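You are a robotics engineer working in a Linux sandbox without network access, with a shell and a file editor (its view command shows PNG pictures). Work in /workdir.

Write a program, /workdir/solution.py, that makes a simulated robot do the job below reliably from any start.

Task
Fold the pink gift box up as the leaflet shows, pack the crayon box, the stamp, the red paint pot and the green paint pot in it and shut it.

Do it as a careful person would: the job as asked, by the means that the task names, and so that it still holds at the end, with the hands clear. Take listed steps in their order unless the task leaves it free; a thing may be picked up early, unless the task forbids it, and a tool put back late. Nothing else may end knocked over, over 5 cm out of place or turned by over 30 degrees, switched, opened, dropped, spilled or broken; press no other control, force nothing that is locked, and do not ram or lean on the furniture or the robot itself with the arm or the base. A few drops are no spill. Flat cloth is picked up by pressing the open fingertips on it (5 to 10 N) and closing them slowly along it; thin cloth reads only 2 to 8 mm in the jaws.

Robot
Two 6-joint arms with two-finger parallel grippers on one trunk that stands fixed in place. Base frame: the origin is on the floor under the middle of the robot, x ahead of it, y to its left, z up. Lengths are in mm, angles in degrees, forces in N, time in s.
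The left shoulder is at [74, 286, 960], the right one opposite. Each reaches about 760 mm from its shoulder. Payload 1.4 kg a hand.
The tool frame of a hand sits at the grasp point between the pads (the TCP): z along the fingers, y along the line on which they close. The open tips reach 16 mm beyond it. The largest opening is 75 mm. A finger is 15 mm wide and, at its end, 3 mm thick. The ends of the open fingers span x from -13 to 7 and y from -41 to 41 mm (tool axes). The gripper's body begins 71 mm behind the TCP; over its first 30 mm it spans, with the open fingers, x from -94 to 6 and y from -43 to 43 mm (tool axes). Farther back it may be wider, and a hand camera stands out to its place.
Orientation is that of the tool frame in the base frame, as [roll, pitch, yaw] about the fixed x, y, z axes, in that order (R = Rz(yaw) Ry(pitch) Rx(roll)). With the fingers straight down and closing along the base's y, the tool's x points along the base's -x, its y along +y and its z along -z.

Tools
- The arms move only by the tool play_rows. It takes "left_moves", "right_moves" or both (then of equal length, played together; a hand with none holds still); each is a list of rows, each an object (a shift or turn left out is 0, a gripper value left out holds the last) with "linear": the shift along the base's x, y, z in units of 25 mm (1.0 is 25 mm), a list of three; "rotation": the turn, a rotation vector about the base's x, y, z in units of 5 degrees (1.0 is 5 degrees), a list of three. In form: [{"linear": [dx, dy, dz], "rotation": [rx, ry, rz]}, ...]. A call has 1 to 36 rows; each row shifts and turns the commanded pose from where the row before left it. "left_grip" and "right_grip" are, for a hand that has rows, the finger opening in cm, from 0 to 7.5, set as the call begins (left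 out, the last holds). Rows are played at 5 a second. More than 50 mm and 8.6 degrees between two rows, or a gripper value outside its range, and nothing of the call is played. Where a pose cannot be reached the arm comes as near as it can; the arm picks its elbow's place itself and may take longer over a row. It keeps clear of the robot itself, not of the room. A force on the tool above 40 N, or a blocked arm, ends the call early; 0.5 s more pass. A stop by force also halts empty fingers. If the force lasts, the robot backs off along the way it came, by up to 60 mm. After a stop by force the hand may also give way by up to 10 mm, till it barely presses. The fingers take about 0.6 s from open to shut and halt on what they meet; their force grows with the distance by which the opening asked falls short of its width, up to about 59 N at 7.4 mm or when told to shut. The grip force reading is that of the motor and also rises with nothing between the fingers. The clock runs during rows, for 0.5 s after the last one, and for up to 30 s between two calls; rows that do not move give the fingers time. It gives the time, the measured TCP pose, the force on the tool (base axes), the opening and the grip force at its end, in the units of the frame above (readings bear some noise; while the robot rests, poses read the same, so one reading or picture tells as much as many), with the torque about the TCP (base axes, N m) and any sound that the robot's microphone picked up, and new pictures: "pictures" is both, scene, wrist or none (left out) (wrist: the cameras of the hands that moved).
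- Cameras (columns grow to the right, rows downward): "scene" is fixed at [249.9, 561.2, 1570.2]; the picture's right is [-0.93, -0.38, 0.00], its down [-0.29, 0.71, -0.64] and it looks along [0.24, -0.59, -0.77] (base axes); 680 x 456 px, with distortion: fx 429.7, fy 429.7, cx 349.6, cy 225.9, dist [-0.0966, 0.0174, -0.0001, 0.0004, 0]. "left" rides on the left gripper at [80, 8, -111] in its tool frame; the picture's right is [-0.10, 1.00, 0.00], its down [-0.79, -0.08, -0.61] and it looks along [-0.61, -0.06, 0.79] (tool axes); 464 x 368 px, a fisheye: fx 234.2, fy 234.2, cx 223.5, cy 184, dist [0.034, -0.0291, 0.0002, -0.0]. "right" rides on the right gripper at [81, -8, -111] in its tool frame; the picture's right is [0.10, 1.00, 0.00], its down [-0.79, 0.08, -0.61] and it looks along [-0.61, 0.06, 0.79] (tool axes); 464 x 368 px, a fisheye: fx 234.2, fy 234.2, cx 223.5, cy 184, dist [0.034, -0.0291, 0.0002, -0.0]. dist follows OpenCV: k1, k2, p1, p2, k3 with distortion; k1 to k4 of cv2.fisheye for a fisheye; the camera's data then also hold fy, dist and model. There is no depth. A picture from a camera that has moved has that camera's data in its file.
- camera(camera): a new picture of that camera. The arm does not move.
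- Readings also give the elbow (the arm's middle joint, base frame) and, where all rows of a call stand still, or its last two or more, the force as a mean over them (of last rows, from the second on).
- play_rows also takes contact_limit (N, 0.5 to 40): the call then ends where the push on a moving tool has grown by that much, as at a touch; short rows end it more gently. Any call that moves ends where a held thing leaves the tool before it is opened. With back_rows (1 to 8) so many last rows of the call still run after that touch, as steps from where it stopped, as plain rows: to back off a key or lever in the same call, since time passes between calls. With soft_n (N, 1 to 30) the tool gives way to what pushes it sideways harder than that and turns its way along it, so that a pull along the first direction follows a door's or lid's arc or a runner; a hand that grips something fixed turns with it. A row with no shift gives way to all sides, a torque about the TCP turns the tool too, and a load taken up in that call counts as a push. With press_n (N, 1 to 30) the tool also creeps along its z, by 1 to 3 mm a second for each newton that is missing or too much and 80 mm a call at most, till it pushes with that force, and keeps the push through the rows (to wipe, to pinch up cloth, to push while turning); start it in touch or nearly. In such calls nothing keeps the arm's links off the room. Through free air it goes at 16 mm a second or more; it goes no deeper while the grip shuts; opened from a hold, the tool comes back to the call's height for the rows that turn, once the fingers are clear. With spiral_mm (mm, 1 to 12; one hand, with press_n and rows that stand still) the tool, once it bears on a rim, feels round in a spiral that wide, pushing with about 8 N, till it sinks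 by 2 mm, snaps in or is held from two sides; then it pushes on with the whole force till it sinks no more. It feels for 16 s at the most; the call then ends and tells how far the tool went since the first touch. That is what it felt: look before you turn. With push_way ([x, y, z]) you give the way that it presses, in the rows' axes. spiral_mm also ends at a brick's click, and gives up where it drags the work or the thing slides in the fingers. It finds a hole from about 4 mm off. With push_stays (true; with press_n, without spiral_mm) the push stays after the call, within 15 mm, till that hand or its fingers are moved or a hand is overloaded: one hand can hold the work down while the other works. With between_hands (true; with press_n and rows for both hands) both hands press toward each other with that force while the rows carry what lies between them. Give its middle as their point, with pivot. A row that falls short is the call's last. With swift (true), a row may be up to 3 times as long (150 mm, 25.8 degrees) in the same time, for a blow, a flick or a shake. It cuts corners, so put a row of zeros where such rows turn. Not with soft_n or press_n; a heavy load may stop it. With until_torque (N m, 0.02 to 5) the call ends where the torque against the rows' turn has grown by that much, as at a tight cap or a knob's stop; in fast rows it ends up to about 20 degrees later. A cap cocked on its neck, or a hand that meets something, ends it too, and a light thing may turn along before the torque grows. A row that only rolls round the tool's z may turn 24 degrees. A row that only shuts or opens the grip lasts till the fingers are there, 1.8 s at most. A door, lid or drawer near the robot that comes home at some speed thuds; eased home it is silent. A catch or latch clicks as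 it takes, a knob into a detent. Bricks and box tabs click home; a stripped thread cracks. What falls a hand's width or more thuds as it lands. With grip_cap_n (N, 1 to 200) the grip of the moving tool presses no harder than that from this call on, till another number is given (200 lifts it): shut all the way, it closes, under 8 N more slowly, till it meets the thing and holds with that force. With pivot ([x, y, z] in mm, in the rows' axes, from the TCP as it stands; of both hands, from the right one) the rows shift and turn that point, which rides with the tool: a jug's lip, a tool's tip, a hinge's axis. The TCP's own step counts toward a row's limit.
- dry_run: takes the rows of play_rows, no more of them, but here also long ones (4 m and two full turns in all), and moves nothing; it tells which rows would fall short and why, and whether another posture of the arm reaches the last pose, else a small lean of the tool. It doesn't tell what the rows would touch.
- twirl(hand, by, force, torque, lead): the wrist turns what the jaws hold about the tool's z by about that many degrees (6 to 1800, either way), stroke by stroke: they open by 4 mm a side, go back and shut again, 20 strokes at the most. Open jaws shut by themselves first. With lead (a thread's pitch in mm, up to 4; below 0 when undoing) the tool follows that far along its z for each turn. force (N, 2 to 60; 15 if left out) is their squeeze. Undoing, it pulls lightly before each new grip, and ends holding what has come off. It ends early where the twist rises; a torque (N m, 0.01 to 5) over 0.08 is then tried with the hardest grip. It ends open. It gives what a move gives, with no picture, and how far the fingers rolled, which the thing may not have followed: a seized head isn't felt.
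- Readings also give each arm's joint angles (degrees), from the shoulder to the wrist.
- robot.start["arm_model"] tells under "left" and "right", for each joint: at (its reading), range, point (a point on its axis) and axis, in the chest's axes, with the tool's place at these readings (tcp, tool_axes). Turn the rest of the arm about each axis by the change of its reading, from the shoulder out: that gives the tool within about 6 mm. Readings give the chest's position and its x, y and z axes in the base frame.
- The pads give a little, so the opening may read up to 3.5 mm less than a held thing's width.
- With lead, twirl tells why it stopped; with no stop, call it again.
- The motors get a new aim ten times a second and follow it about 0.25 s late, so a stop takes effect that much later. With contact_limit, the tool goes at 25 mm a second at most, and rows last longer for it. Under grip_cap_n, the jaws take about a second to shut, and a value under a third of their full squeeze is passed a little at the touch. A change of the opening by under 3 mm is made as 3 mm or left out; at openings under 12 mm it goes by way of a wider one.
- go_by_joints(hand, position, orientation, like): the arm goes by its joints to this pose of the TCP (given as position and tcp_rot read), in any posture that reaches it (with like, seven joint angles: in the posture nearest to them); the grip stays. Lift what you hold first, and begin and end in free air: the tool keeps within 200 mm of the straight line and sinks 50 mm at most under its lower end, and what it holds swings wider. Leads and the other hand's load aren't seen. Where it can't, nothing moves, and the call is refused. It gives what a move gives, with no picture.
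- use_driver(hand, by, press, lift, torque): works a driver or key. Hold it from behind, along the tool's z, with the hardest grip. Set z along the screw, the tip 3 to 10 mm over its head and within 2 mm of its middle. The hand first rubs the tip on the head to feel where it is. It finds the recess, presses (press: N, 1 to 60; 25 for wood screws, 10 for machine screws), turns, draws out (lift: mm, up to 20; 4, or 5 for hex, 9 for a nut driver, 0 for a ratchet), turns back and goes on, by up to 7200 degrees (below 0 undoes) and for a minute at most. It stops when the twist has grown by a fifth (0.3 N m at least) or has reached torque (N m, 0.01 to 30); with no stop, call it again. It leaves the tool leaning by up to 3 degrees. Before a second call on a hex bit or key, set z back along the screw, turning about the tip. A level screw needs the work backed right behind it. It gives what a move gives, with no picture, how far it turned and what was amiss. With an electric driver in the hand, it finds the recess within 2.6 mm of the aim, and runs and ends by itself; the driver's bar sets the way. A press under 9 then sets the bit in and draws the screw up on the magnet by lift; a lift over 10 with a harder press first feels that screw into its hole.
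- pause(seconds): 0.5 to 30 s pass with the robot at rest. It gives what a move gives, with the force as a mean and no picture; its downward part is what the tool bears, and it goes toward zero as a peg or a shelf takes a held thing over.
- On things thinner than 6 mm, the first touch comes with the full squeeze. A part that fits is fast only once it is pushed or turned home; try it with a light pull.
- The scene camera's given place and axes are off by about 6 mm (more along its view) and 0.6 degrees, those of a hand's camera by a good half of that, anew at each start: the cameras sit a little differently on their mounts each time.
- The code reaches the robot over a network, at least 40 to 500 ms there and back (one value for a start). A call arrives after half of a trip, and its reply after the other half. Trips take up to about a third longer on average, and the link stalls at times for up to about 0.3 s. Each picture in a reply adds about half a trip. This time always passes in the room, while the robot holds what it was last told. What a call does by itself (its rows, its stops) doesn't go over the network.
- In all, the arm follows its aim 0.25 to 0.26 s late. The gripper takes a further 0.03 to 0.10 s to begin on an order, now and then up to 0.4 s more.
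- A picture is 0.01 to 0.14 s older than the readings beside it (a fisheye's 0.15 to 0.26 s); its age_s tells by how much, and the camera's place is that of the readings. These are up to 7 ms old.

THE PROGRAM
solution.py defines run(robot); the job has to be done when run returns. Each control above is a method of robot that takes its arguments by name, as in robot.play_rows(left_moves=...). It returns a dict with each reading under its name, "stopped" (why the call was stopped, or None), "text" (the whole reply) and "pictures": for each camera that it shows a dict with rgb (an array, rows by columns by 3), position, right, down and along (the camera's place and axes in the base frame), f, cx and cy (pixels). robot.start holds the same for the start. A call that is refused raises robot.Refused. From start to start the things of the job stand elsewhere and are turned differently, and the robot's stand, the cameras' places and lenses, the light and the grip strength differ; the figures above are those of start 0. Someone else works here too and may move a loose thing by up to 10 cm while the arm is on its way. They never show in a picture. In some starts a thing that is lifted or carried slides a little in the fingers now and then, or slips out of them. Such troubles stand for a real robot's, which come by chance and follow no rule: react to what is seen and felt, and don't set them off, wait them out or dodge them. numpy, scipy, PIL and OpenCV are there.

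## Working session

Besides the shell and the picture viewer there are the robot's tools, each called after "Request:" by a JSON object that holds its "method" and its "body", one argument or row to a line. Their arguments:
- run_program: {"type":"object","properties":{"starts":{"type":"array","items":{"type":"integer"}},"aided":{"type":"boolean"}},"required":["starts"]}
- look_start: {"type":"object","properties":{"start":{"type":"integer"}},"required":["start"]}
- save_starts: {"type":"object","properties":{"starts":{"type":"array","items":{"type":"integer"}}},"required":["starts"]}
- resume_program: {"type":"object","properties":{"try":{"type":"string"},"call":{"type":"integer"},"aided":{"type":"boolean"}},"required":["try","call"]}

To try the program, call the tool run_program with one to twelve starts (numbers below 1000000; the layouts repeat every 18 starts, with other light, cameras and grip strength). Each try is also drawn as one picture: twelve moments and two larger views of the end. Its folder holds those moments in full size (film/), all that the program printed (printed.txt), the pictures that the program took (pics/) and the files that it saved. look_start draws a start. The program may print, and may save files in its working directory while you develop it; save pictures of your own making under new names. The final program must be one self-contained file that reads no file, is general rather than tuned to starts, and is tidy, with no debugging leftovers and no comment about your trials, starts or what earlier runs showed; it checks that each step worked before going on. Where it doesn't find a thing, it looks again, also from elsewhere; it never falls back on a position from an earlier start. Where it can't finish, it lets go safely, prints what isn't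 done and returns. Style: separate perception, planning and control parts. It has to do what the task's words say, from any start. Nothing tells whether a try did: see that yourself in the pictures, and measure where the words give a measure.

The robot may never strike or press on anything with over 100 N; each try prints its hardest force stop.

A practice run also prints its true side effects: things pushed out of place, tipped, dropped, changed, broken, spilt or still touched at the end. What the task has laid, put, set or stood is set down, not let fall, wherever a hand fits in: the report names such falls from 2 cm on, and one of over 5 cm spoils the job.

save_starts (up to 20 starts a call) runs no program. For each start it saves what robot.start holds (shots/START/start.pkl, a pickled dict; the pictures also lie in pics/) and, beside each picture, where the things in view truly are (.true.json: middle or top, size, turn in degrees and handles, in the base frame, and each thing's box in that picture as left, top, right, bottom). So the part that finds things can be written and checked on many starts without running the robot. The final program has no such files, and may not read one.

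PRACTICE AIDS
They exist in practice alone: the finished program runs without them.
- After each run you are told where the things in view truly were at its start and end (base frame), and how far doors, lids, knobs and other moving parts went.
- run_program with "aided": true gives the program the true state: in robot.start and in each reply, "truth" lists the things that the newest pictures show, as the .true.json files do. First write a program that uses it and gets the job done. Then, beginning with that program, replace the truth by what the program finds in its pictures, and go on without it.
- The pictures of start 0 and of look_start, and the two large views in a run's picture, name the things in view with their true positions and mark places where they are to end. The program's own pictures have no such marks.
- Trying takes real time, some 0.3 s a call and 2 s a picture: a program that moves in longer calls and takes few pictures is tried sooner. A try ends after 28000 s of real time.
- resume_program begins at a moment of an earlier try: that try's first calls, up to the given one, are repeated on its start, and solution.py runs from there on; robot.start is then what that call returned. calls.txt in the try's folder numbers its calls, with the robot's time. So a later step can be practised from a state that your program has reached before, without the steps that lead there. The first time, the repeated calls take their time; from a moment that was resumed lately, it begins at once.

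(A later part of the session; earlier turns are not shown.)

View /tmp/m0.png

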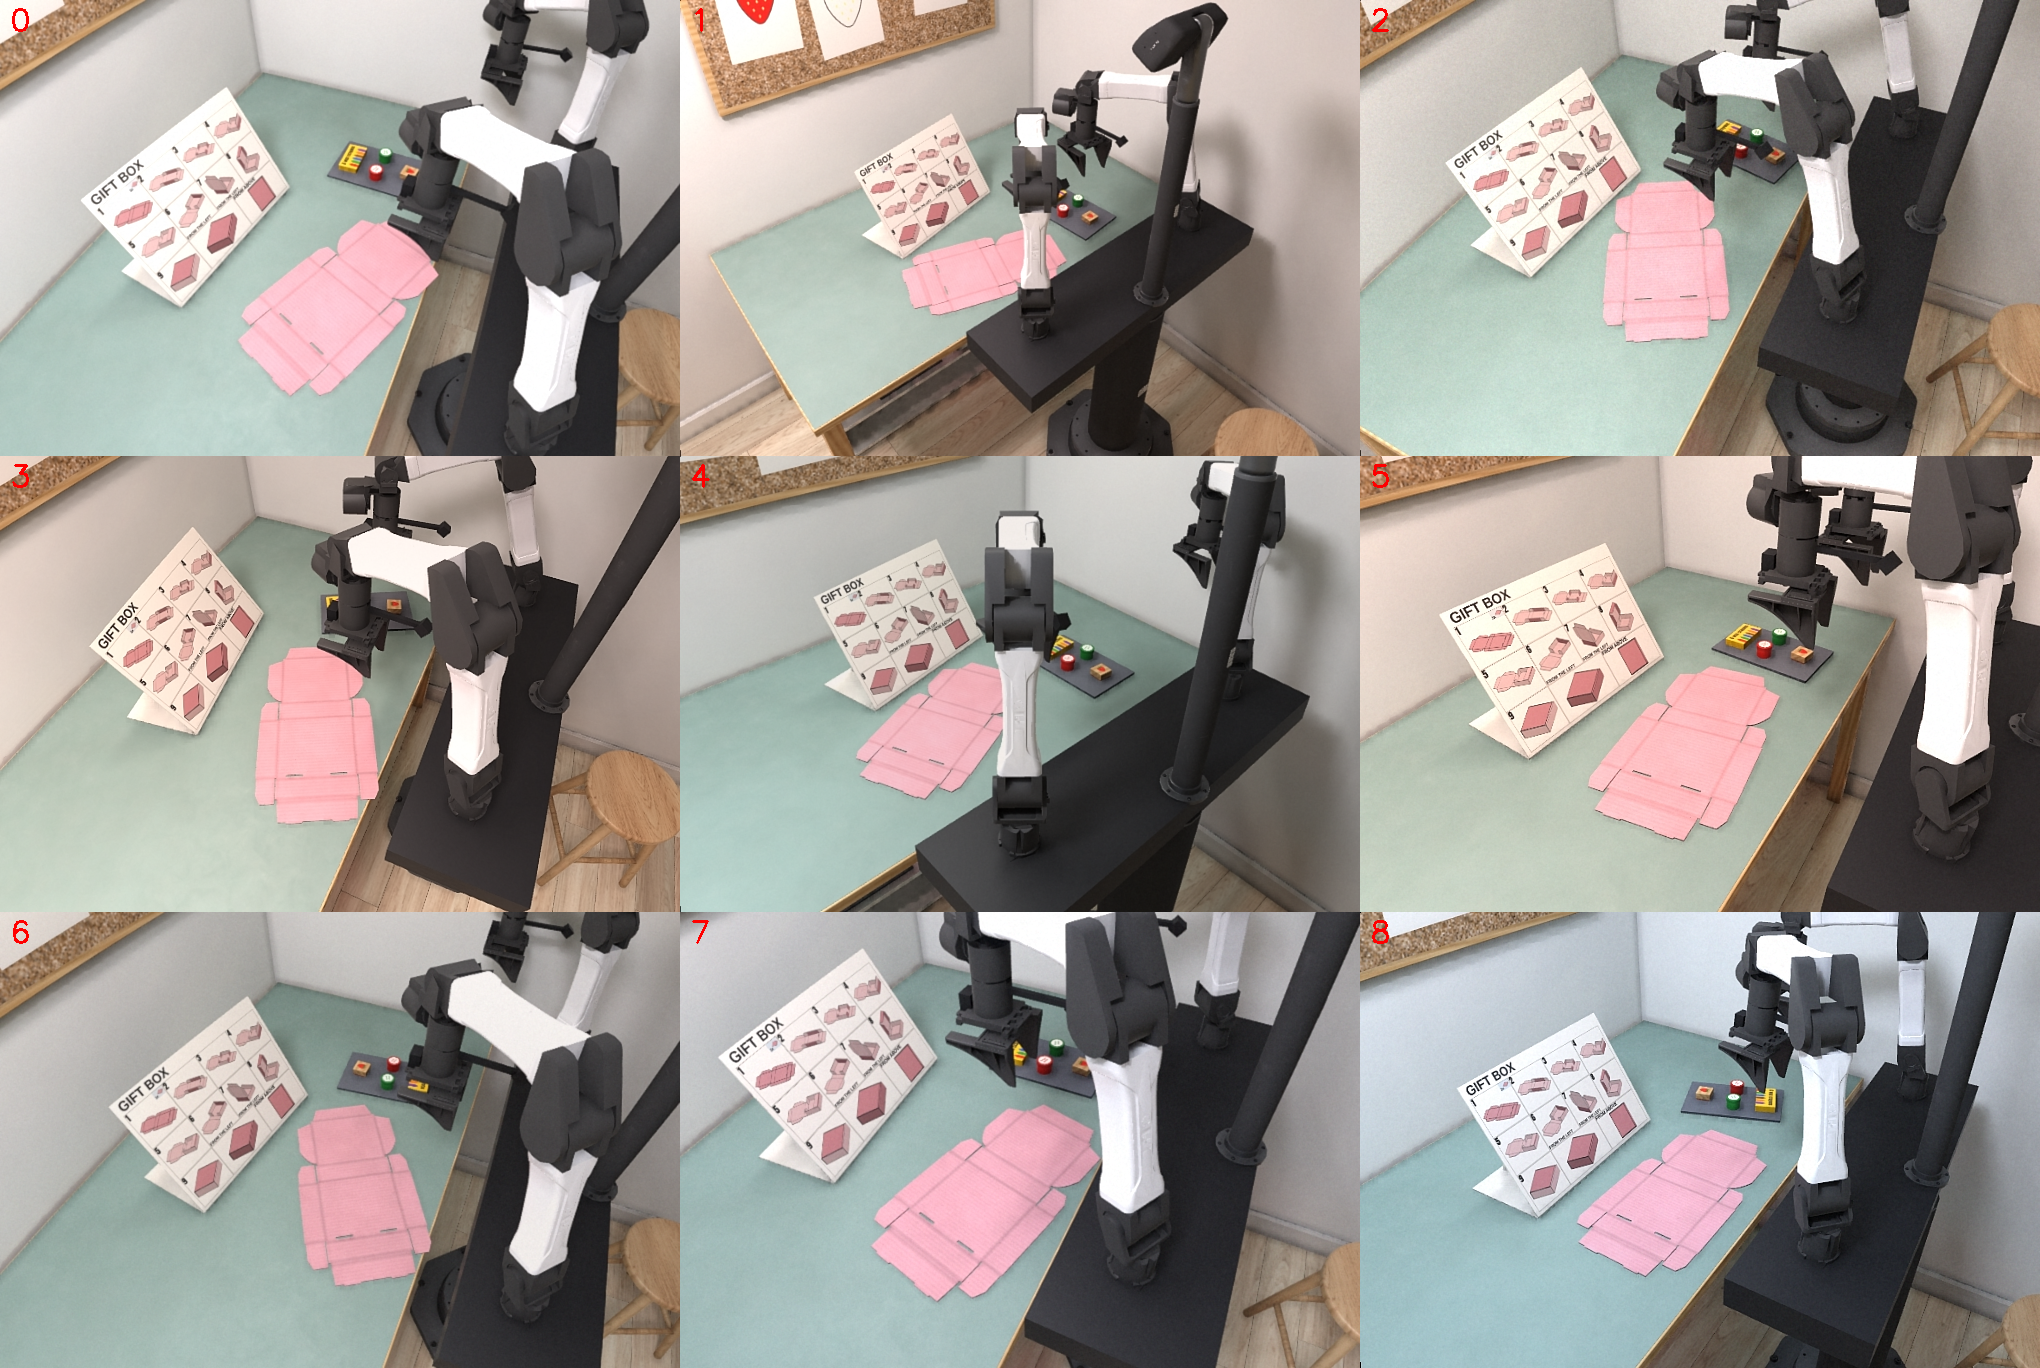

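View /tmp/m1.png

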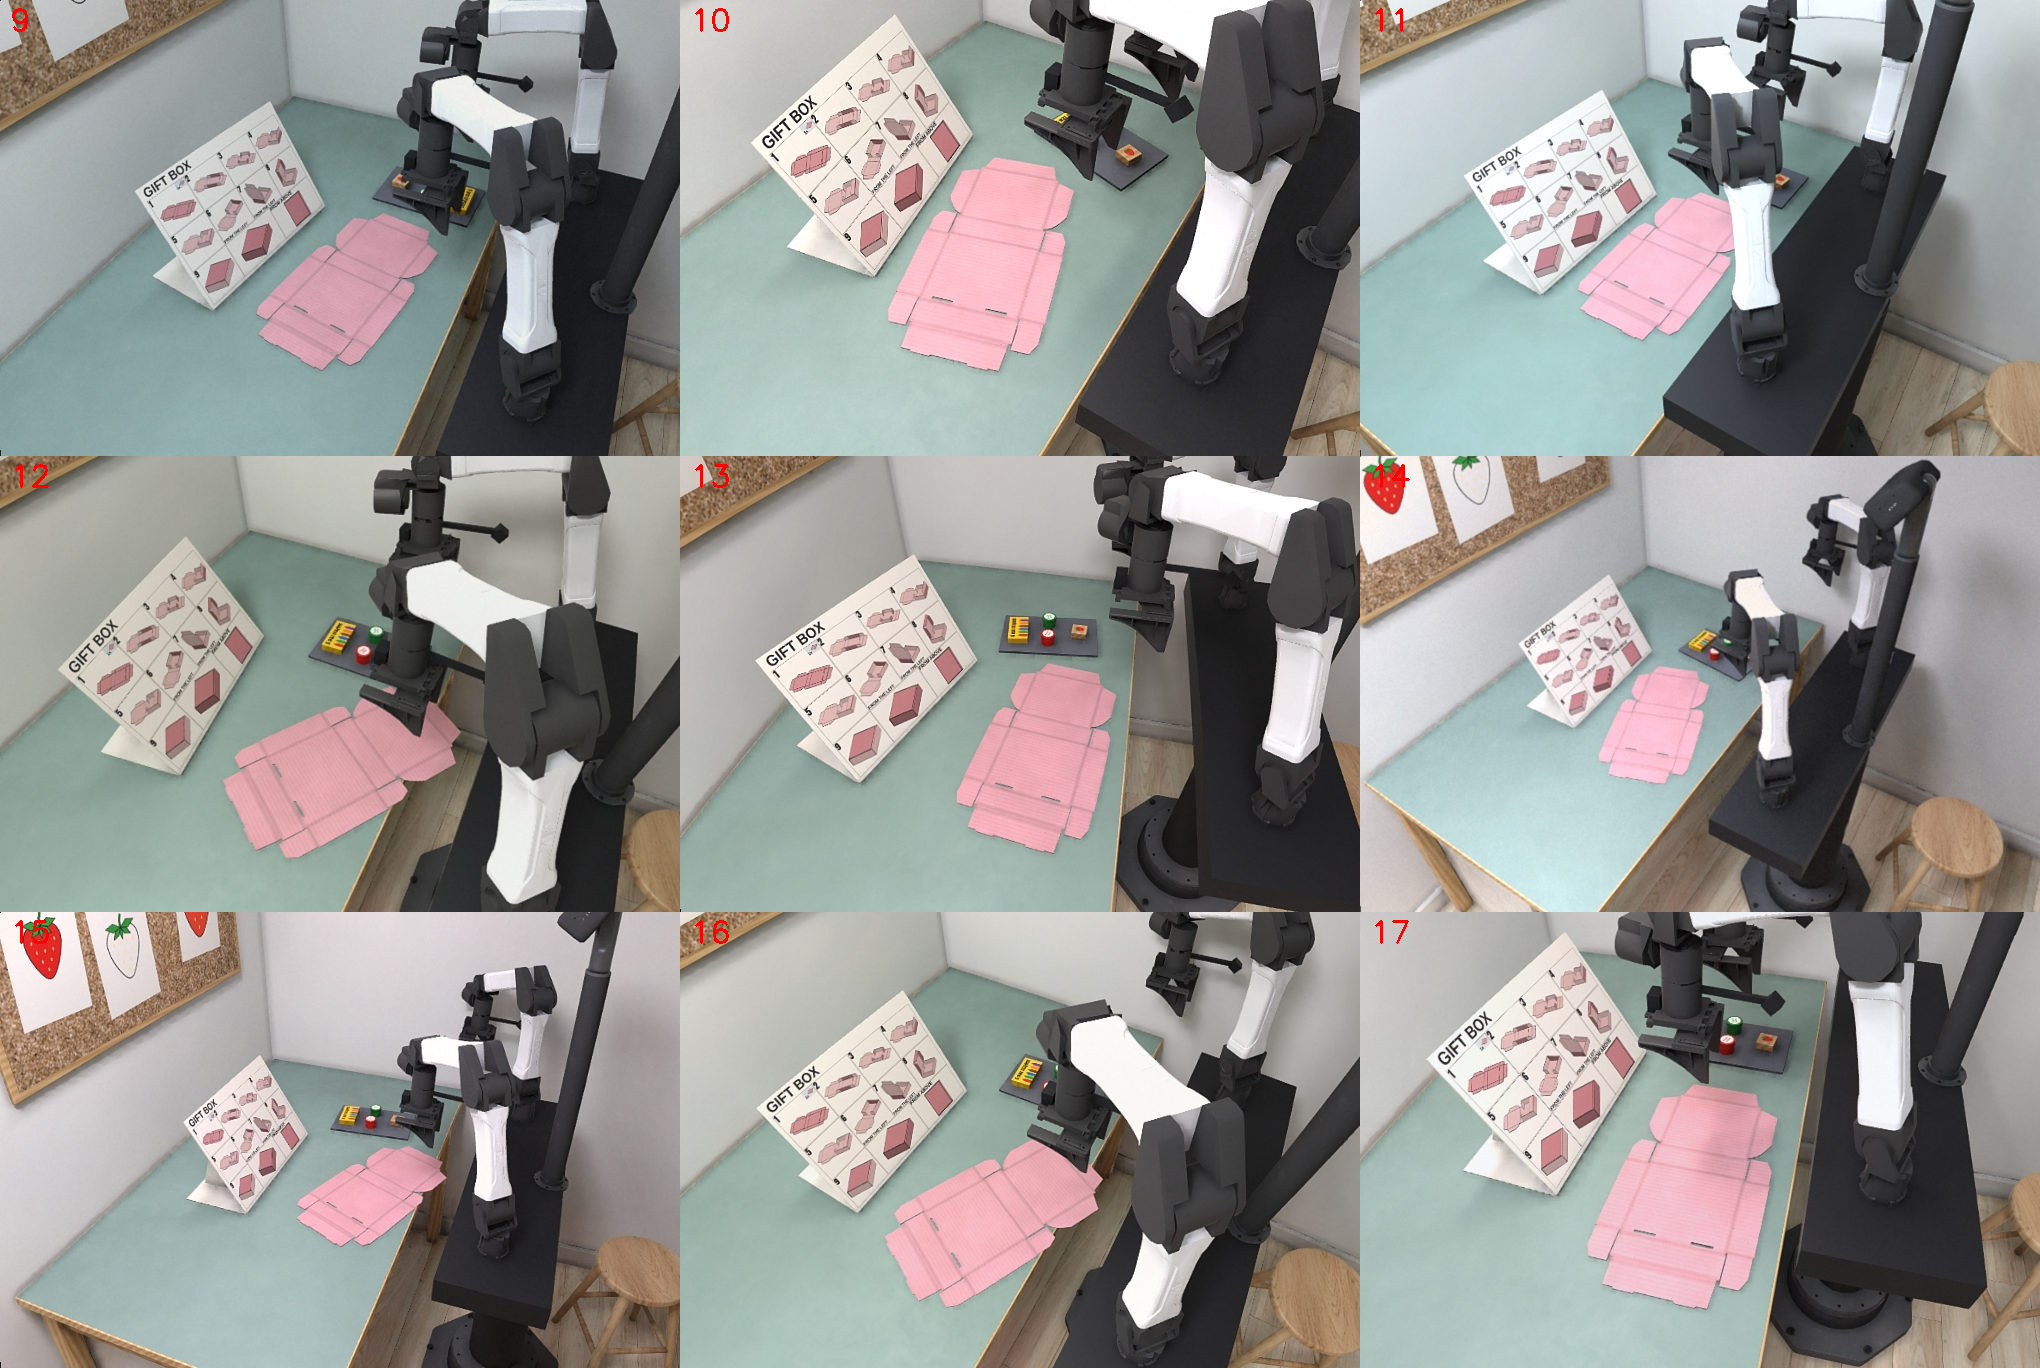

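```bash
cd /workdir; cat > /tmp/g.py <<'E'
import json,numpy as np,collections
D=collections.defaultdict(lambda:collections.defaultdict(list))
for i in range(18):
    T={}
    for c in ['scene','left','right']:
        for t in json.load(open(f'shots/{i}/pics/000_{c}.true.json'))['things']: T[t['name']]=t
    b=T['pink gift box']; c=np.array(b['centre']); a=np.radians(b['yaw']-180)
    R=np.array([[np.cos(a),-np.sin(a),0],[np.sin(a),np.cos(a),0],[0,0,1]])
    c[2]=740
    for n,t in T.items():
        if 'gift box' in n:
            for k in ['centre','top','pivot']:
                if k in t: D[n][k].append(R.T@(np.array(t[k])-c))
            if 'handles' in t: D[n]['h'].append(R.T@(np.array(t['handles'][0])-c))
            if 'axis' in t: D[n]['axis'].append(R.T@(np.array(t['axis'])))
            if 'shut_open' in t: D[n]['so'].append(t['shut_open'])
        elif i==0 or n not in D: D[n]['x'].append([0]); print(t)
for n,d in D.items():
    print(n,{k:(np.round(np.mean(v,0),1).tolist(),len(v)) for k,v in d.items()})
E
python3 /tmp/g.py
```

```text
{'name': 'crayon box', 'centre': [592.0, -303.0, 757.0], 'size': [95.0, 52.0, 18.0], 'yaw': -87.0, 'tilt': 0, 'foot_top_z': [748.0, 766.0], 'box': [269, 256, 275, 273]}
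{'name': 'stamp', 'centre': [427.0, -302.0, 758.0], 'size': [40.0, 40.0, 21.0], 'yaw': -96.0, 'tilt': 0, 'foot_top_z': [748.0, 769.0], 'box': [319, 206, 333, 219]}
{'name': 'red paint pot', 'centre': [510.0, -264.0, 763.0], 'size': [38.0, 38.0, 31.0], 'yaw': -110.0, 'tilt': 0, 'foot_top_z': [748.0, 779.0]}
{'name': 'green paint pot', 'centre': [510.0, -340.0, 763.0], 'size': [38.0, 38.0, 31.0], 'yaw': -70.0, 'tilt': 0, 'foot_top_z': [748.0, 779.0]}
{'name': 'goods board', 'centre': [436.0, -185.0, 744.0], 'size': [160.0, 260.0, 8.0], 'yaw': -84.0, 'tilt': 0, 'foot_top_z': [740.0, 748.0], 'box': [129, 77, 234, 205]}
pink gift box {'centre': ([0.0, 0.0, 1.0], 18)}
crayon box {'x': ([0.0], 1)}
pink gift box inside {'top': ([0.0, -1.9, 3.0], 18)}
stamp {'x': ([0.0], 1)}
red paint pot {'x': ([0.0], 1)}
green paint pot {'x': ([0.0], 1)}
pink gift box right lid wing {'centre': ([-98.9, -196.4, 1.0], 18), 'pivot': ([-81.8, -193.4, 1.0], 18), 'h': ([-110.7, -206.6, 1.0], 18), 'axis': ([-0.0, 1.0, 0.0], 18), 'so': ([90.0, 0.0], 18)}
pink gift box right back ear {'centre': ([-108.8, -98.8, 1.0], 18), 'pivot': ([-109.7, -73.4, 1.0], 18), 'h': ([-104.6, -117.9, 1.0], 18), 'axis': ([-1.0, -0.0, 0.0], 18), 'so': ([90.0, 0.0], 18)}
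pink gift box lid {'centre': ([0.2, -193.3, 1.0], 18), 'pivot': ([0.1, -121.6, 1.0], 18), 'axis': ([-1.0, -0.0, 0.0], 18), 'so': ([90.0, 0.0], 18)}
pink gift box back wall {'centre': ([0.1, -99.3, 1.0], 18), 'pivot': ([0.0, -76.6, 1.0], 18), 'axis': ([-1.0, -0.0, 0.0], 18), 'so': ([90.0, 0.0], 18)}
pink gift box lid flap {'centre': ([0.1, -282.8, 1.0], 14), 'pivot': ([0.2, -264.7, 1.0], 14), 'h': ([0.3, -293.5, 1.0], 14), 'axis': ([-1.0, -0.0, 0.0], 14), 'so': ([90.0, 0.0], 14)}
pink gift box right side {'centre': ([-109.3, -0.3, 1.0], 18), 'pivot': ([-86.4, -0.2, 1.0], 18), 'axis': ([-0.0, 1.0, 0.0], 18), 'so': ([90.0, 0.0], 18)}
pink gift box left lid wing {'centre': ([99.2, -196.1, 1.0], 10), 'pivot': ([82.0, -193.4, 1.0], 10), 'h': ([111.2, -206.3, 1.0], 10), 'axis': ([0.0, -1.0, 0.0], 10), 'so': ([90.0, 0.0], 10)}
pink gift box left back ear {'centre': ([109.0, -98.5, 1.0], 9), 'pivot': ([109.8, -73.2, 1.0], 9), 'h': ([99.9, -117.6, 1.0], 9), 'axis': ([-1.0, -0.0, 0.0], 9), 'so': ([90.0, 0.0], 9)}
pink gift box right front ear {'centre': ([-109.0, 101.5, 1.0], 15), 'pivot': ([-109.7, 73.2, 1.0], 15), 'h': ([-104.8, 123.7, 1.0], 15), 'axis': ([1.0, 0.0, 0.0], 15), 'so': ([90.0, 0.0], 15)}
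pink gift box left side {'centre': ([109.2, 0.1, 1.0], 5), 'pivot': ([86.6, 0.0, 1.0], 5), 'axis': ([0.0, -1.0, 0.0], 5), 'so': ([90.0, 0.0], 5)}
goods board {'x': ([0.0], 1)}
pink gift box front wall {'centre': ([-0.2, 99.0, 1.0], 10), 'pivot': ([-0.3, 76.5, 1.0], 10), 'axis': ([1.0, 0.0, 0.0], 10), 'so': ([90.0, 0.0], 10)}
pink gift box wall top {'centre': ([-0.3, 125.0, 1.0], 8), 'pivot': ([-0.3, 121.3, 1.0], 8), 'axis': ([1.0, 0.0, 0.0], 8), 'so': ([90.0, 0.0], 8)}
pink gift box inner wall {'centre': ([-0.4, 150.6, 1.0], 5), 'pivot': ([-0.2, 128.4, 1.0], 5), 'h': ([-0.2, 164.6, 1.0], 5), 'axis': ([1.0, 0.0, 0.0], 5), 'so': ([90.0, 0.0], 5)}
```

Request:
{"method": "look_start", "body": {
  "start": 17
}}

```text
t: 0.0
left_position: [346.6, 188.8, 951.8]
left_tcp_rot: [-179.8, -0.1, -180.0]
left_ft_force: [-0.8, -0.8, -0.4]
left_torque: [0.02, -0.01, -0.03]
left_finger_gap: 74.9
left_gripper_force: 0.1
left_joint angles: [18.5, 17.1, 0.0, 91.3, 71.7, 89.7, 18.4]
left_elbow: [152.1, 269.1, 1211.9]
right_position: [326.6, -71.8, 952.1]
right_tcp_rot: [179.9, 0.3, -179.8]
right_ft_force: [1.0, 0.0, 0.5]
right_torque: [0.01, 0.01, -0.01]
right_finger_gap: 74.9
right_gripper_force: 0.0
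right_joint angles: [36.3, 25.1, 0.0, 80.0, 74.5, 90.1, 36.1]
right_elbow: [166.9, -221.8, 1198.9]
chest position: [0.1, 0.1, 959.9]
chest axes: [[1.0, 0.0004, 0.0], [-0.0004, 1.0, 0.0], [0.0, 0.0, 1.0]]
pictures: runs/002_start17/pics/000_scene.png, runs/002_start17/pics/000_right.png, runs/002_start17/pics/000_left.png
```

```bash
mkdir -p /workdir/dev; cd /workdir; cat > /tmp/k.py <<'E'
import pickle,numpy as np
from scipy.spatial.transform import Rotation as Ro
from scipy.optimize import least_squares
def fk(q,side,p):
    s=1 if side=='left' else -1
    L1,fa,fb,L3,L4,ox,r0=p[:7]
    h=np.radians(-s*q[0])
    Rz=Ro.from_rotvec([0,0,h]).as_matrix()
    Ry=lambda a:Ro.from_rotvec([0,np.radians(a),0]).as_matrix()
    P=np.array([60,300*s,960.])+Rz@[r0,0,0]
    R=Rz@Ry(q[1]); P=P+R@[0,0,L1]
    R=R@Ry(q[3]); P=P+R@[-fb,0,fa]
    R=R@Ry(q[4]); P=P+R@[0,0,L3]
    R=R@Ro.from_rotvec([np.radians(-s*(q[5]-90)),0,0]).as_matrix()
    R=R@Ro.from_rotvec([0,0,np.radians(-s*q[6])]).as_matrix()
    return P+R@[ox,p[7],L4],R
S=[pickle.load(open(f'shots/{i}/start.pkl','rb')) for i in range(18)]
def res(p):
    r=[]
    for s in S:
        for side in ['left','right']:
            m=s['arm_model'][side]
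            P,R=fk(m['at'],side,p)
            r+=list(P-np.array(m['tcp'])-[0,0,960])+list(100*(R-np.array(m['tool_axes']).T).ravel())
    return np.array(r)
p0=[264,245,60,74,167,44,20,0]
o=least_squares(res,p0);print(o.x,np.abs(o.fun).max())
m=S[0]['arm_model']['left'];print(fk(m['at'],'left',o.x),m['tool_axes'])
m=S[0]['arm_model']['right'];print(fk(m['at'],'right',o.x),m['tool_axes'])
for s in S[:6]:
  m=s['arm_model']['left'];P=np.array(m['point']);A=np.array(m['axis'])
  z=np.array(m['tool_axes']).T
  print(np.linalg.norm(np.cross(P[5]-P[4],A[5])), z.T@(P[6]-m['tcp']), z.T@(P[5]-m['tcp']))
E
python3 /tmp/k.py; cat runs/002_start17/* 2>/dev/null | head; ls runs runs/*
```

```text
[ 2.64010297e+02  2.45069127e+02  6.00498321e+01  7.47174011e+01
  1.65626141e+02  4.39932872e+01  1.99209555e+01 -1.21852221e-02] 0.06536488401096108
(array([271.78676147,  41.47229208, 952.58399426]), array([[-9.99948522e-01, -8.89779439e-04,  1.01074851e-02],
       [-9.05612622e-04,  9.99998370e-01, -1.56201213e-03],
       [-1.01060788e-02, -1.57108519e-03, -9.99947698e-01]])) [[-1.0, -0.0009, -0.0101], [-0.0009, 1.0, -0.0017], [0.0101, -0.0017, -0.9999]]
(array([ 222.93700801, -503.25272606,  951.35916564]), array([[-0.99994636,  0.00274189, -0.00998748],
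       [ 0.00282489,  0.99996151, -0.00830655],
       [ 0.00996432, -0.00833432, -0.99991562]])) [[-1.0, 0.0027, 0.0097], [0.0027, 1.0, -0.0084], [-0.0098, -0.0084, -0.9999]]
74.02981101816013 [-4.3928330e+01 -6.1890000e-02 -1.3105693e+02] [ -71.6626   -28.24707 -166.32886]
74.04476524463092 [-4.3977160e+01  1.9300000e-02 -1.3102238e+02] [ -74.10982  -25.50055 -166.28495]
74.03022650717948 [-4.4081190e+01  3.8290000e-02 -1.3094425e+02] [ -80.9755   -13.97345 -166.21122]
73.98960568797824 [-4.4045410e+01 -1.4380000e-02 -1.3096122e+02] [ -77.97242  -20.2104  -166.27516]
73.9628142996797 [-4.4089370e+01  5.6600000e-03 -1.3103461e+02] [ -73.59788  -26.22415 -166.27281]
74.00267964376697 [-4.3947330e+01 -3.4670000e-02 -1.3102265e+02] [ -78.05812  -19.91192 -166.31818]
runs:
002_start17

runs/002_start17:
pics
```

```bash
cd /workdir; cat > dev/kin.py <<'E'
import numpy as np
from scipy.spatial.transform import Rotation as Ro
def Rx(a): a=np.radians(a);c,s=np.cos(a),np.sin(a);return np.array([[1,0,0],[0,c,-s],[0,s,c]])
def Ry(a): a=np.radians(a);c,s=np.cos(a),np.sin(a);return np.array([[c,0,s],[0,1,0],[-s,0,c]])
def Rz(a): a=np.radians(a);c,s=np.cos(a),np.sin(a);return np.array([[c,-s,0],[s,c,0],[0,0,1]])
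def rpy2R(r): return Rz(r[2])@Ry(r[1])@Rx(r[0])
def R2rpy(R): return Ro.from_matrix(R).as_euler('xyz',degrees=True)
def rv(R): return Ro.from_matrix(R).as_rotvec(degrees=True)
def vr(v): return Ro.from_rotvec(v,degrees=True).as_matrix()
def unit(v): v=np.array(v,float);return v/np.linalg.norm(v)
LO=np.array([-148,-88,2,-88,2,-118.]);HI=np.array([173,118,175,88,178,118.])
def chain(q,side):
    s=1 if side=='left' else -1
    R=Rz(-s*q[0]);P=np.array([60,300*s,960.])+R@[20,0,0];pts=[P]
    R=R@Ry(q[1]);P=P+R@[0,0,264];pts.append(P)
    R=R@Ry(q[2]);P=P+R@[-60,0,245];pts.append(P)
    R=R@Ry(q[3]);P=P+R@[0,0,74];pts.append(P)
    R=R@Rx(-s*(q[4]-90))@Rz(-s*q[5]);P=P+R@[44,0,166.3];pts.append(P)
    return pts,R
def fk(q,side):
    p,R=chain(q,side);return p[-1],R
def ik(P,R,side):
    s=1 if side=='left' else -1
    W=np.array(P)-R@[44,0,166.3]-[60,300*s,960]
    h=np.degrees(np.arctan2(W[1],W[0]));M=Rz(-h)@R;W=Rz(-h)@W
    z=M[:,2];b=-np.degrees(np.arcsin(np.clip(z[1],-1,1)));pit=np.degrees(np.arctan2(z[0],z[2]))%360
    if pit>330: pit-=360
    N=(Ry(pit)@Rx(b)).T@M;roll=np.degrees(np.arctan2(N[1,0],N[0,0]))
    J=W-Ry(pit)@[0,0,74]-[20,0,0];d=np.hypot(J[0],J[2]);L2=np.hypot(245,60)
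    c=(d*d-264**2-L2**2)/(2*264*L2)
    if abs(c)>1: return None
    e=np.arccos(c);a=np.degrees(np.arctan2(J[0],J[2])-np.arctan2(L2*np.sin(e),264+L2*np.cos(e)))
    q3=np.degrees(e)+13.76
    return np.array([-s*h,a,q3,pit-a-q3,90-s*b,-s*roll])
def margin(P,R,side):
    q=ik(P,R,side)
    if q is None: return -99
    return min((q-LO).min(),(HI-q).min(),q[2]-25)
def frame(z,y):
    z=unit(z);y=unit(np.array(y)-z*(z@y));return np.column_stack([np.cross(y,z),y,z])
DOWN=frame([0,0,-1],[0,1,0])
E
cat > dev/lib.py <<'E'
import numpy as np,cv2,pickle
from kin import *
np.set_printoptions(precision=1,suppress=True,linewidth=160)
class Bot:
    def __init__(s,robot):
        s.r=robot;s.last=robot.start;s.cmd={};s.n=0;s.truth={}
        for h in('left','right'): s.cmd[h]=s.pose(h)
        s.note(robot.start)
    def pose(s,h): return np.array(s.last[h+'_position']),rpy2R(s.last[h+'_tcp_rot'])
    def q(s,h): a=s.last[h+'_joint angles'];return np.array(a[:2]+a[3:])
    def note(s,r):
        if 'left_position' in r: s.last=r
        t=r.get('truth')
        if t:
            for x in (t['things'] if isinstance(t,dict) else t): s.truth[x['name']]=x
    def rows(s,h,way,n):
        P,R=s.cmd[h];out=[]
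        for (P1,R1),k in zip(way,n):
            d=(np.array(P1)-P)/k;w=rv(R1@R.T)/k
            out+=[{'linear':(d/25).tolist(),'rotation':(w/5).tolist()}]*k
            P,R=np.array(P1,float),R1
        return out
    def go(s,left=None,right=None,step=25,ang=6,lg=None,rg=None,still=0,**kw):
        W={h:(w if isinstance(w,list) else [w]) for h,w in(('left',left),('right',right)) if w is not None}
        m=max(len(w) for w in W.values());n=[1]*m
        for h,w in W.items():
            w+= [w[-1]]*(m-len(w))
            P,R=s.cmd[h]
            for i,(P1,R1) in enumerate(w):
                n[i]=max(n[i],int(np.ceil(max(np.linalg.norm(np.array(P1)-P)/step,np.linalg.norm(rv(R1@R.T))/ang))));P,R=np.array(P1),R1
        rows={h:s.rows(h,w,n)+[{'linear':[0,0,0]}]*still for h,w in W.items()}
        N=sum(n)+still
        for i in range(0,N,36):
            a={h+'_moves':r[i:i+36] for h,r in rows.items()}
            if lg is not None:a['left_grip']=lg/10
            if rg is not None:a['right_grip']=rg/10
            r=s.r.play_rows(**a,**kw);s.note(r)
            if r['stopped']:
                print('STOP',r['stopped'])
                for h in W:s.cmd[h]=s.pose(h)
                return r
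        for h,w in W.items():s.cmd[h]=(np.array(w[-1][0],float),w[-1][1])
        return r
    def show(s,tag='',hs=('left','right')):
        for h in hs:
            P,R=s.pose(h);C,CR=s.cmd[h]
            print(tag,h[0],'t%.1f'%s.last['t'],'P',P,'err',P-C,rv(R@CR.T),'F',np.array(s.last[h+'_ft_force']),'gap',s.last[h+'_finger_gap'],'q',s.q(h))
    def snap(s,*cams,tag=''):
        out={}
        for c in cams:
            r=s.r.camera(camera=c);s.note(r);out[c]=r['pictures'][c]
        pickle.dump({'pics':out,'last':{k:v for k,v in s.last.items() if k!='pictures'},'truth':dict(s.truth)},open('snap%03d%s.pkl'%(s.n,tag),'wb'));s.n+=1
        return out
    def box(s):
        b=s.truth['pink gift box'];c=np.array(b['centre']);c[2]=740
        return c,Rz(b['yaw']-180)
    def angles(s,tag=''):
        b=s.truth['pink gift box']
        print(tag,'box',b['centre'],b['yaw'],b['tilt'],{k[14:]:v['now'] for k,v in s.truth.items() if 'now' in v})
E
cat > solution.py <<'E'
import sys,os,time
sys.path.insert(0,'/workdir/dev')
from lib import *
def run(robot):
    print(os.getcwd(),[m for m in dir(robot) if m[0]!='_'])
    print(type(robot.start['truth']))
    b=Bot(robot);c,B=b.box();b.show('start')
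    t=time.time()
    r=b.go(left=([430,250,900],DOWN@Ry(25)));b.show('a',['left']);print(r['text']);print(time.time()-t)
    b.snap('left');print(time.time()-t)
    r=b.go(left=([400,320,900],DOWN@Ry(30)),lg=0);b.show('b',['left']);b.snap('left')
    r=b.go(left=([330,340,820],DOWN@Ry(30)));b.show('c',['left']);b.snap('left')
    r=b.go(left=([330,440,820],DOWN@Ry(30)),lg=75);b.show('c',['left']);b.snap('left')
    r=b.go(left=([330,120,820],DOWN@Ry(30)));b.show('c',['left']);b.snap('left')
    r=b.go(left=([500,250,950],DOWN@Ry(-35)));b.show('d',['left']);b.snap('left')
    r=b.go(left=([540,150,900],DOWN@Ry(-25)));b.show('d',['left']);b.snap('left')
    r=b.go(left=([350,130,950],Rx(-40)@Rz(-70)@DOWN),right=([350,-50,900],DOWN));b.show('e');b.snap('left','scene')
    for h in('left','right'):print(fk(b.q(h),h)[0],b.pose(h)[0],rv(fk(b.q(h),h)[1]@b.pose(h)[1].T),ik(*b.pose(h),h))
    r=b.go(right=([350,-50,900],Rz(90)@DOWN));b.show('e');b.snap('left','scene')
    r=b.go(right=([350,-50,900],Rx(20)@Rz(60)@DOWN),rg=0);b.show('e');b.snap('left','scene','right')
    for h in('left','right'):print(fk(b.q(h),h)[0],b.pose(h)[0],rv(fk(b.q(h),h)[1]@b.pose(h)[1].T),ik(*b.pose(h),h))
    print(time.time()-t)
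E
```

```text
(no output)
```

Request:
{"method": "run_program", "body": {
  "starts": [17],
  "aided": true
}}

```text
start 17: the program ran to its end; ended at 34 s after 24 calls; force stops 0; side effects: none; picture: runs/003_start17/film.png
truly, at the start (base frame, mm): pink gift box middle [356.0, 318.0, 741.0], turned 180.0 degrees; crayon box middle [461.0, -144.0, 757.0], turned -88.0 degrees; pink gift box inside top [356.0, 317.0, 743.0], turned 180.0 degrees; stamp middle [296.0, -142.0, 758.0], turned -97.0 degrees; red paint pot middle [379.0, -105.0, 763.0], turned -111.0 degrees; green paint pot middle [378.0, -181.0, 763.0], turned -71.0 degrees; pink gift box back wall middle [356.0, 219.0, 741.0], turned to -0.0 degrees (shut 90.0, open 0.0); pink gift box lid middle [356.0, 125.0, 741.0], turned to 0.0 degrees (shut 90.0, open 0.0); goods board middle [376.0, -143.0, 744.0], turned -91.0 degrees; pink gift box right back ear middle [247.0, 220.0, 741.0], turned to 0.0 degrees (shut 90.0, open 0.0); pink gift box right lid wing middle [257.0, 122.0, 741.0], turned to 0.0 degrees (shut 90.0, open 0.0); pink gift box lid flap middle [356.0, 36.0, 741.0], turned to 0.0 degrees (shut 90.0, open 0.0); pink gift box left back ear middle [465.0, 220.0, 741.0], turned to 0.0 degrees (shut 90.0, open 0.0); pink gift box left lid wing middle [455.0, 122.0, 741.0], turned to 0.0 degrees (shut 90.0, open 0.0); pink gift box right side middle [247.0, 318.0, 741.0], turned to 0.0 degrees (shut 90.0, open 0.0); pink gift box left side middle [466.0, 318.0, 741.0], turned to 0.0 degrees (shut 90.0, open 0.0)
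truly, at the end (base frame, mm): pink gift box middle [356.0, 318.0, 741.0], turned 180.0 degrees; crayon box middle [461.0, -144.0, 757.0], turned -88.0 degrees; pink gift box inside top [356.0, 317.0, 743.0], turned 180.0 degrees; stamp middle [296.0, -142.0, 758.0], turned -97.0 degrees; red paint pot middle [379.0, -105.0, 763.0], turned -111.0 degrees; green paint pot middle [378.0, -181.0, 763.0], turned -71.0 degrees; goods board middle [376.0, -143.0, 744.0], turned -91.0 degrees; pink gift box lid flap middle [356.0, 36.0, 741.0], turned to 0.0 degrees (shut 90.0, open 0.0); pink gift box lid middle [356.0, 125.0, 741.0], turned to 0.0 degrees (shut 90.0, open 0.0); pink gift box right lid wing middle [257.0, 122.0, 741.0], turned to 0.0 degrees (shut 90.0, open 0.0); pink gift box back wall middle [356.0, 219.0, 741.0], turned to -0.0 degrees (shut 90.0, open 0.0); pink gift box left lid wing middle [455.0, 122.0, 741.0], turned to 0.0 degrees (shut 90.0, open 0.0); pink gift box right back ear middle [247.0, 220.0, 741.0], turned to 0.0 degrees (shut 90.0, open 0.0); pink gift box left back ear middle [465.0, 220.0, 741.0], turned to 0.0 degrees (shut 90.0, open 0.0); pink gift box right side middle [247.0, 318.0, 741.0], turned to 0.0 degrees (shut 90.0, open 0.0); pink gift box left side middle [466.0, 318.0, 741.0], turned to 0.0 degrees (shut 90.0, open 0.0)
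truly, parts that move: pink gift box back wall turns from 90 (shut) to 0 (open) degrees: -0 at the start, -0 to -0 on the way, -0 at the end; pink gift box lid turns from 90 (shut) to 0 (open) degrees: 0 at the start, 0 to 0 on the way, 0 at the end; pink gift box right back ear turns from 90 (shut) to 0 (open) degrees: 0 at the start, 0 to 0 on the way, 0 at the end; pink gift box right lid wing turns from 90 (shut) to 0 (open) degrees: 0 at the start, 0 to 0 on the way, 0 at the end; pink gift box lid flap turns from 90 (shut) to 0 (open) degrees: 0 at the start, 0 to 0 on the way, 0 at the end; pink gift box left back ear turns from 90 (shut) to 0 (open) degrees: 0 at the start, 0 to 0 on the way, 0 at the end; pink gift box left lid wing turns from 90 (shut) to 0 (open) degrees: 0 at the start, 0 to 0 on the way, 0 at the end; pink gift box right side turns from 90 (shut) to 0 (open) degrees: 0 at the start, 0 to 0 on the way, 0 at the end
1.9, 952.1]
right_tcp_rot: [179.9, 0.3, -179.8]
right_ft_force: [-0.2, -0.4, -0.4]
right_torque: [0.03, -0.02, 0.01]
right_finger_gap: 74.9
right_gripper_force: 0.0
right_joint angles: [36.3, 25.1, 0.0, 80.0, 74.5, 90.1, 36.1]
right_elbow: [166.0, -222.0, 1199.1]
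left joints allow a turn about the tool's z of: [130.0, -110.0]
chest position: [0.1, 0.1, 959.9]
chest axes: [[1.0, 0.0, 0.0], [0.0, 1.0, 0.0], [0.0, 0.0, 1.0]]
1.5593910217285156
2.4778168201446533
b l t3.8 P [367.6 294.8 916.8] err [-32.4 -25.2  16.8] [-0.1 -9.7  0.2] F [10.5 -0.3  0.4] gap 0.0 q [ 0.7 38.2 74.8 87.3 89.6  0.8]
c l t6.4 P [298.1 315.6 837.4] err [-31.9 -24.4  17.4] [-0.2 -9.5  0.3] F [ 3.2 -0.8 -0.5] gap 0.0 q [ -2.8  30.5 107.   62.9  90.7  -2.4]
c l t8.7 P [298.3 415.9 838.9] err [-31.7 -24.1  18.9] [-0.1 -9.9  0.4] F [-5.2 -1.8  0.1] gap 74.4 q [-19.2  33.3 101.7  64.1  96.2 -17.8]
c l t12.9 P [300.   98.5 838.6] err [-30.  -21.5  18.6] [ -0.3 -10.2  -0.1] F [-4.1  3.1 -0.6] gap 74.4 q [30.8 39.7 90.4 66.9 79.9 29.1]
d l t16.7 P [468.6 225.4 966.3] err [-31.4 -24.6  16.3] [-0.1 -9.2 -0. ] F [ 6.6 -1.6  1.9] gap 74.4 q [ 12.9   3.3 112.8  20.5  98.8   9.4]
d l t19.2 P [507.4 127.9 920. ] err [-32.6 -22.1  20. ] [-0.  -9.9 -0.1] F [-8.4  4.7 -2.2] gap 74.4 q [ 23.9  26.6  89.1  31.7 103.3  19.9]
e l t23.5 P [319.5 106.9 965.4] err [-30.5 -23.1  15.4] [-9.1 -2.2  2.2] F [ 0.7 -0.2 -0.4] gap 74.4 q [ 19.5  -3.6 118.9  39.8  46.1 -38.9]
e r t23.5 P [349.3 -52.2 901.5] err [-0.7 -2.2  1.5] [-0.2  0.1  0. ] F [-6.7 -6.2 -2.3] gap 74.9 q [36.7 33.7 78.7 67.8 90.1 36.7]
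[319.6 106.9 965.4] [319.5 106.9 965.4] [0. 0. 0.] [ 19.5  -3.6 118.9  39.8  46.1 -38.9]
[348.9 -52.2 901.5] [349.3 -52.2 901.5] [ 0.  0. -0.] [36.7 33.8 78.6 67.8 90.1 36.7]
e l t28.6 P [319.5 107.  965.4] err [-30.5 -23.   15.4] [-9.1 -2.2  2.2] F [ 0.7  0.1 -0.4] gap 74.4 q [ 19.5  -3.6 118.9  39.8  46.1 -38.9]
e r t28.6 P [349.2 -52.3 897.8] err [-0.8 -2.3 -2.2] [-0.4  0.5 -0.6] F [-6.8 -5.9 -2.2] gap 74.9 q [ 45.2  33.3  80.2  67.1  89.9 -44.3]
e l t31.9 P [319.5 107.  965.4] err [-30.5 -23.   15.4] [-9.1 -2.2  2.2] F [ 2.1 -0.3  0.4] gap 74.4 q [ 19.5  -3.6 118.9  39.8  46.1 -38.9]
e r t31.9 P [349.4 -50.6 898.7] err [-0.6 -0.6 -1.3] [-0.4  0.1  0.1] F [5.6 3.  0.1] gap 0.0 q [ 36.3  24.   93.7  50.5  74.2 -22.1]
[319.6 106.9 965.4] [319.5 107.  965.4] [0. 0. 0.] [ 19.5  -3.6 118.9  39.8  46.1 -38.9]
[349.7 -50.8 898.6] [349.4 -50.6 898.7] [ 0.1  0.  -0.1] [ 36.4  24.   93.7  50.6  74.2 -22.1]
39.54440784454346
```

```bash
cd /workdir; head -30 runs/003_start17/printed.txt; cat runs/003_start17/calls.txt | cut -c1-200| head -8; ls runs/003_start17 runs/003_start17/*/ | head -70
```

```text
/workdir/runs/003_start17 ['Refused', 'start']
<class 'list'>
start l t0.0 P [346.6 188.8 951.8] err [0. 0. 0.] [0. 0. 0.] F [-0.8 -0.8 -0.4] gap 74.9 q [18.5 17.1 91.3 71.7 89.7 18.4]
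start r t0.0 P [326.6 -71.8 952.1] err [0. 0. 0.] [0. 0. 0.] F [1.  0.  0.5] gap 74.9 q [36.3 25.1 80.  74.5 90.1 36.1]
a l t1.5 P [397.4 226.4 920.1] err [-32.6 -23.6  20.1] [  0.1 -10.2   0.2] F [1.7 0.2 0.2] gap 74.9 q [ 9.9 41.7 65.6 87.2 87.5  9.8]
t: 1.5
left_position: [397.4, 226.4, 920.1]
left_tcp_rot: [179.9, -14.8, -179.8]
left_ft_force: [1.7, 0.2, 0.2]
left_torque: [0.01, 0.01, 0.03]
left_finger_gap: 74.9
left_gripper_force: 0.0
left_joint angles: [9.9, 41.7, 0.0, 65.6, 87.2, 87.5, 9.8]
left_elbow: [253.2, 266.0, 1156.9]
left hand out of reach, approached as far as the arm can: row 4 (row 4: joint 4 at its end (1 is at the shoulder); short by 20.0 mm and 5.0 degrees)
right_position: [326.6, -71.9, 952.1]
right_tcp_rot: [179.9, 0.3, -179.8]
right_ft_force: [-0.2, -0.4, -0.4]
right_torque: [0.03, -0.02, 0.01]
right_finger_gap: 74.9
right_gripper_force: 0.0
right_joint angles: [36.3, 25.1, 0.0, 80.0, 74.5, 90.1, 36.1]
right_elbow: [166.0, -222.0, 1199.1]
left joints allow a turn about the tool's z of: [130.0, -110.0]
chest position: [0.1, 0.1, 959.9]
chest axes: [[1.0, 0.0, 0.0], [0.0, 1.0, 0.0], [0.0, 0.0, 1.0]]
1.5593910217285156
2.4778168201446533
b l t3.8 P [367.6 294.8 916.8] err [-32.4 -25.2  16.8] [-0.1 -9.7  0.2] F [10.5 -0.3  0.4] gap 0.0 q [ 0.7 38.2 74.8 87.3 89.6  0.8]
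c l t6.4 P [298.1 315.6 837.4] err [-31.9 -24.4  17.4] [-0.2 -9.5  0.3] F [ 3.2 -0.8 -0.5] gap 0.0 q [ -2.8  30.5 107.   62.9  90.7  -2.4]
1 1.5 s play_rows
2 2.0 s camera
3 3.8 s play_rows
4 4.2 s camera
5 6.4 s play_rows
6 6.8 s camera
7 8.7 s play_rows
8 9.2 s camera
runs/003_start17:
calls.txt
film
film.png
pics
printed.txt
snap000.pkl
snap001.pkl
snap002.pkl
snap003.pkl
snap004.pkl
snap005.pkl
snap006.pkl
snap007.pkl
snap008.pkl
snap009.pkl
solution.py

runs/003_start17/film/:
00_0s.png
01_6s.png
02_6s.png
03_13s.png
04_19s.png
05_19s.png
06_25s.png
07_25s.png
08_30s.png
09_33s.png
10_33s.png
11_34s.png

runs/003_start17/pics/:
000_left.json
000_left.png
000_right.json
000_right.png
000_scene.json
000_scene.png
002_left.json
002_left.png
004_left.json
004_left.png
007_left.json
007_left.png
009_left.json
009_left.png
012_left.json
012_left.png
014_left.json
014_left.png
017_left.json
017_left.png
019_left.json
019_left.png
020_scene.json
020_scene.png
022_left.json
022_left.png
023_scene.json
023_scene.png
025_left.json
025_left.png
026_scene.json
026_scene.png
027_right.json
027_right.png
```

```bash
cd /workdir; cat > dev/mont.py <<'E'
import sys,cv2,numpy as np
def mont(files,out='/tmp/m.png',cols=3,scale=1.0):
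    ims=[cv2.imread(f) if isinstance(f,str) else f for f in files]
    ims=[cv2.resize(i,None,fx=scale,fy=scale,interpolation=cv2.INTER_CUBIC) for i in ims]
    H=max(i.shape[0] for i in ims);W=max(i.shape[1] for i in ims)
    cols=min(cols,len(ims));rows=-(-len(ims)//cols);M=np.zeros((H*rows,W*cols,3),np.uint8)
    for k,i in enumerate(ims):
        if isinstance(files[k],str): cv2.putText(i,files[k].split('/')[-1][:-4],(5,16),0,0.55,(0,255,255),2)
        M[k//cols*H:k//cols*H+i.shape[0],k%cols*W:k%cols*W+i.shape[1]]=i
    cv2.imwrite(out,M)
if __name__=='__main__': mont(sys.argv[3:],cols=int(sys.argv[1]),scale=float(sys.argv[2]))
E
cd runs/003_start17/pics; python3 /workdir/dev/mont.py 3 1.4 00[2479]_left.png 01[27]_left.png  02[25]_left.png 027_right.png
```

```text
(no output)
```

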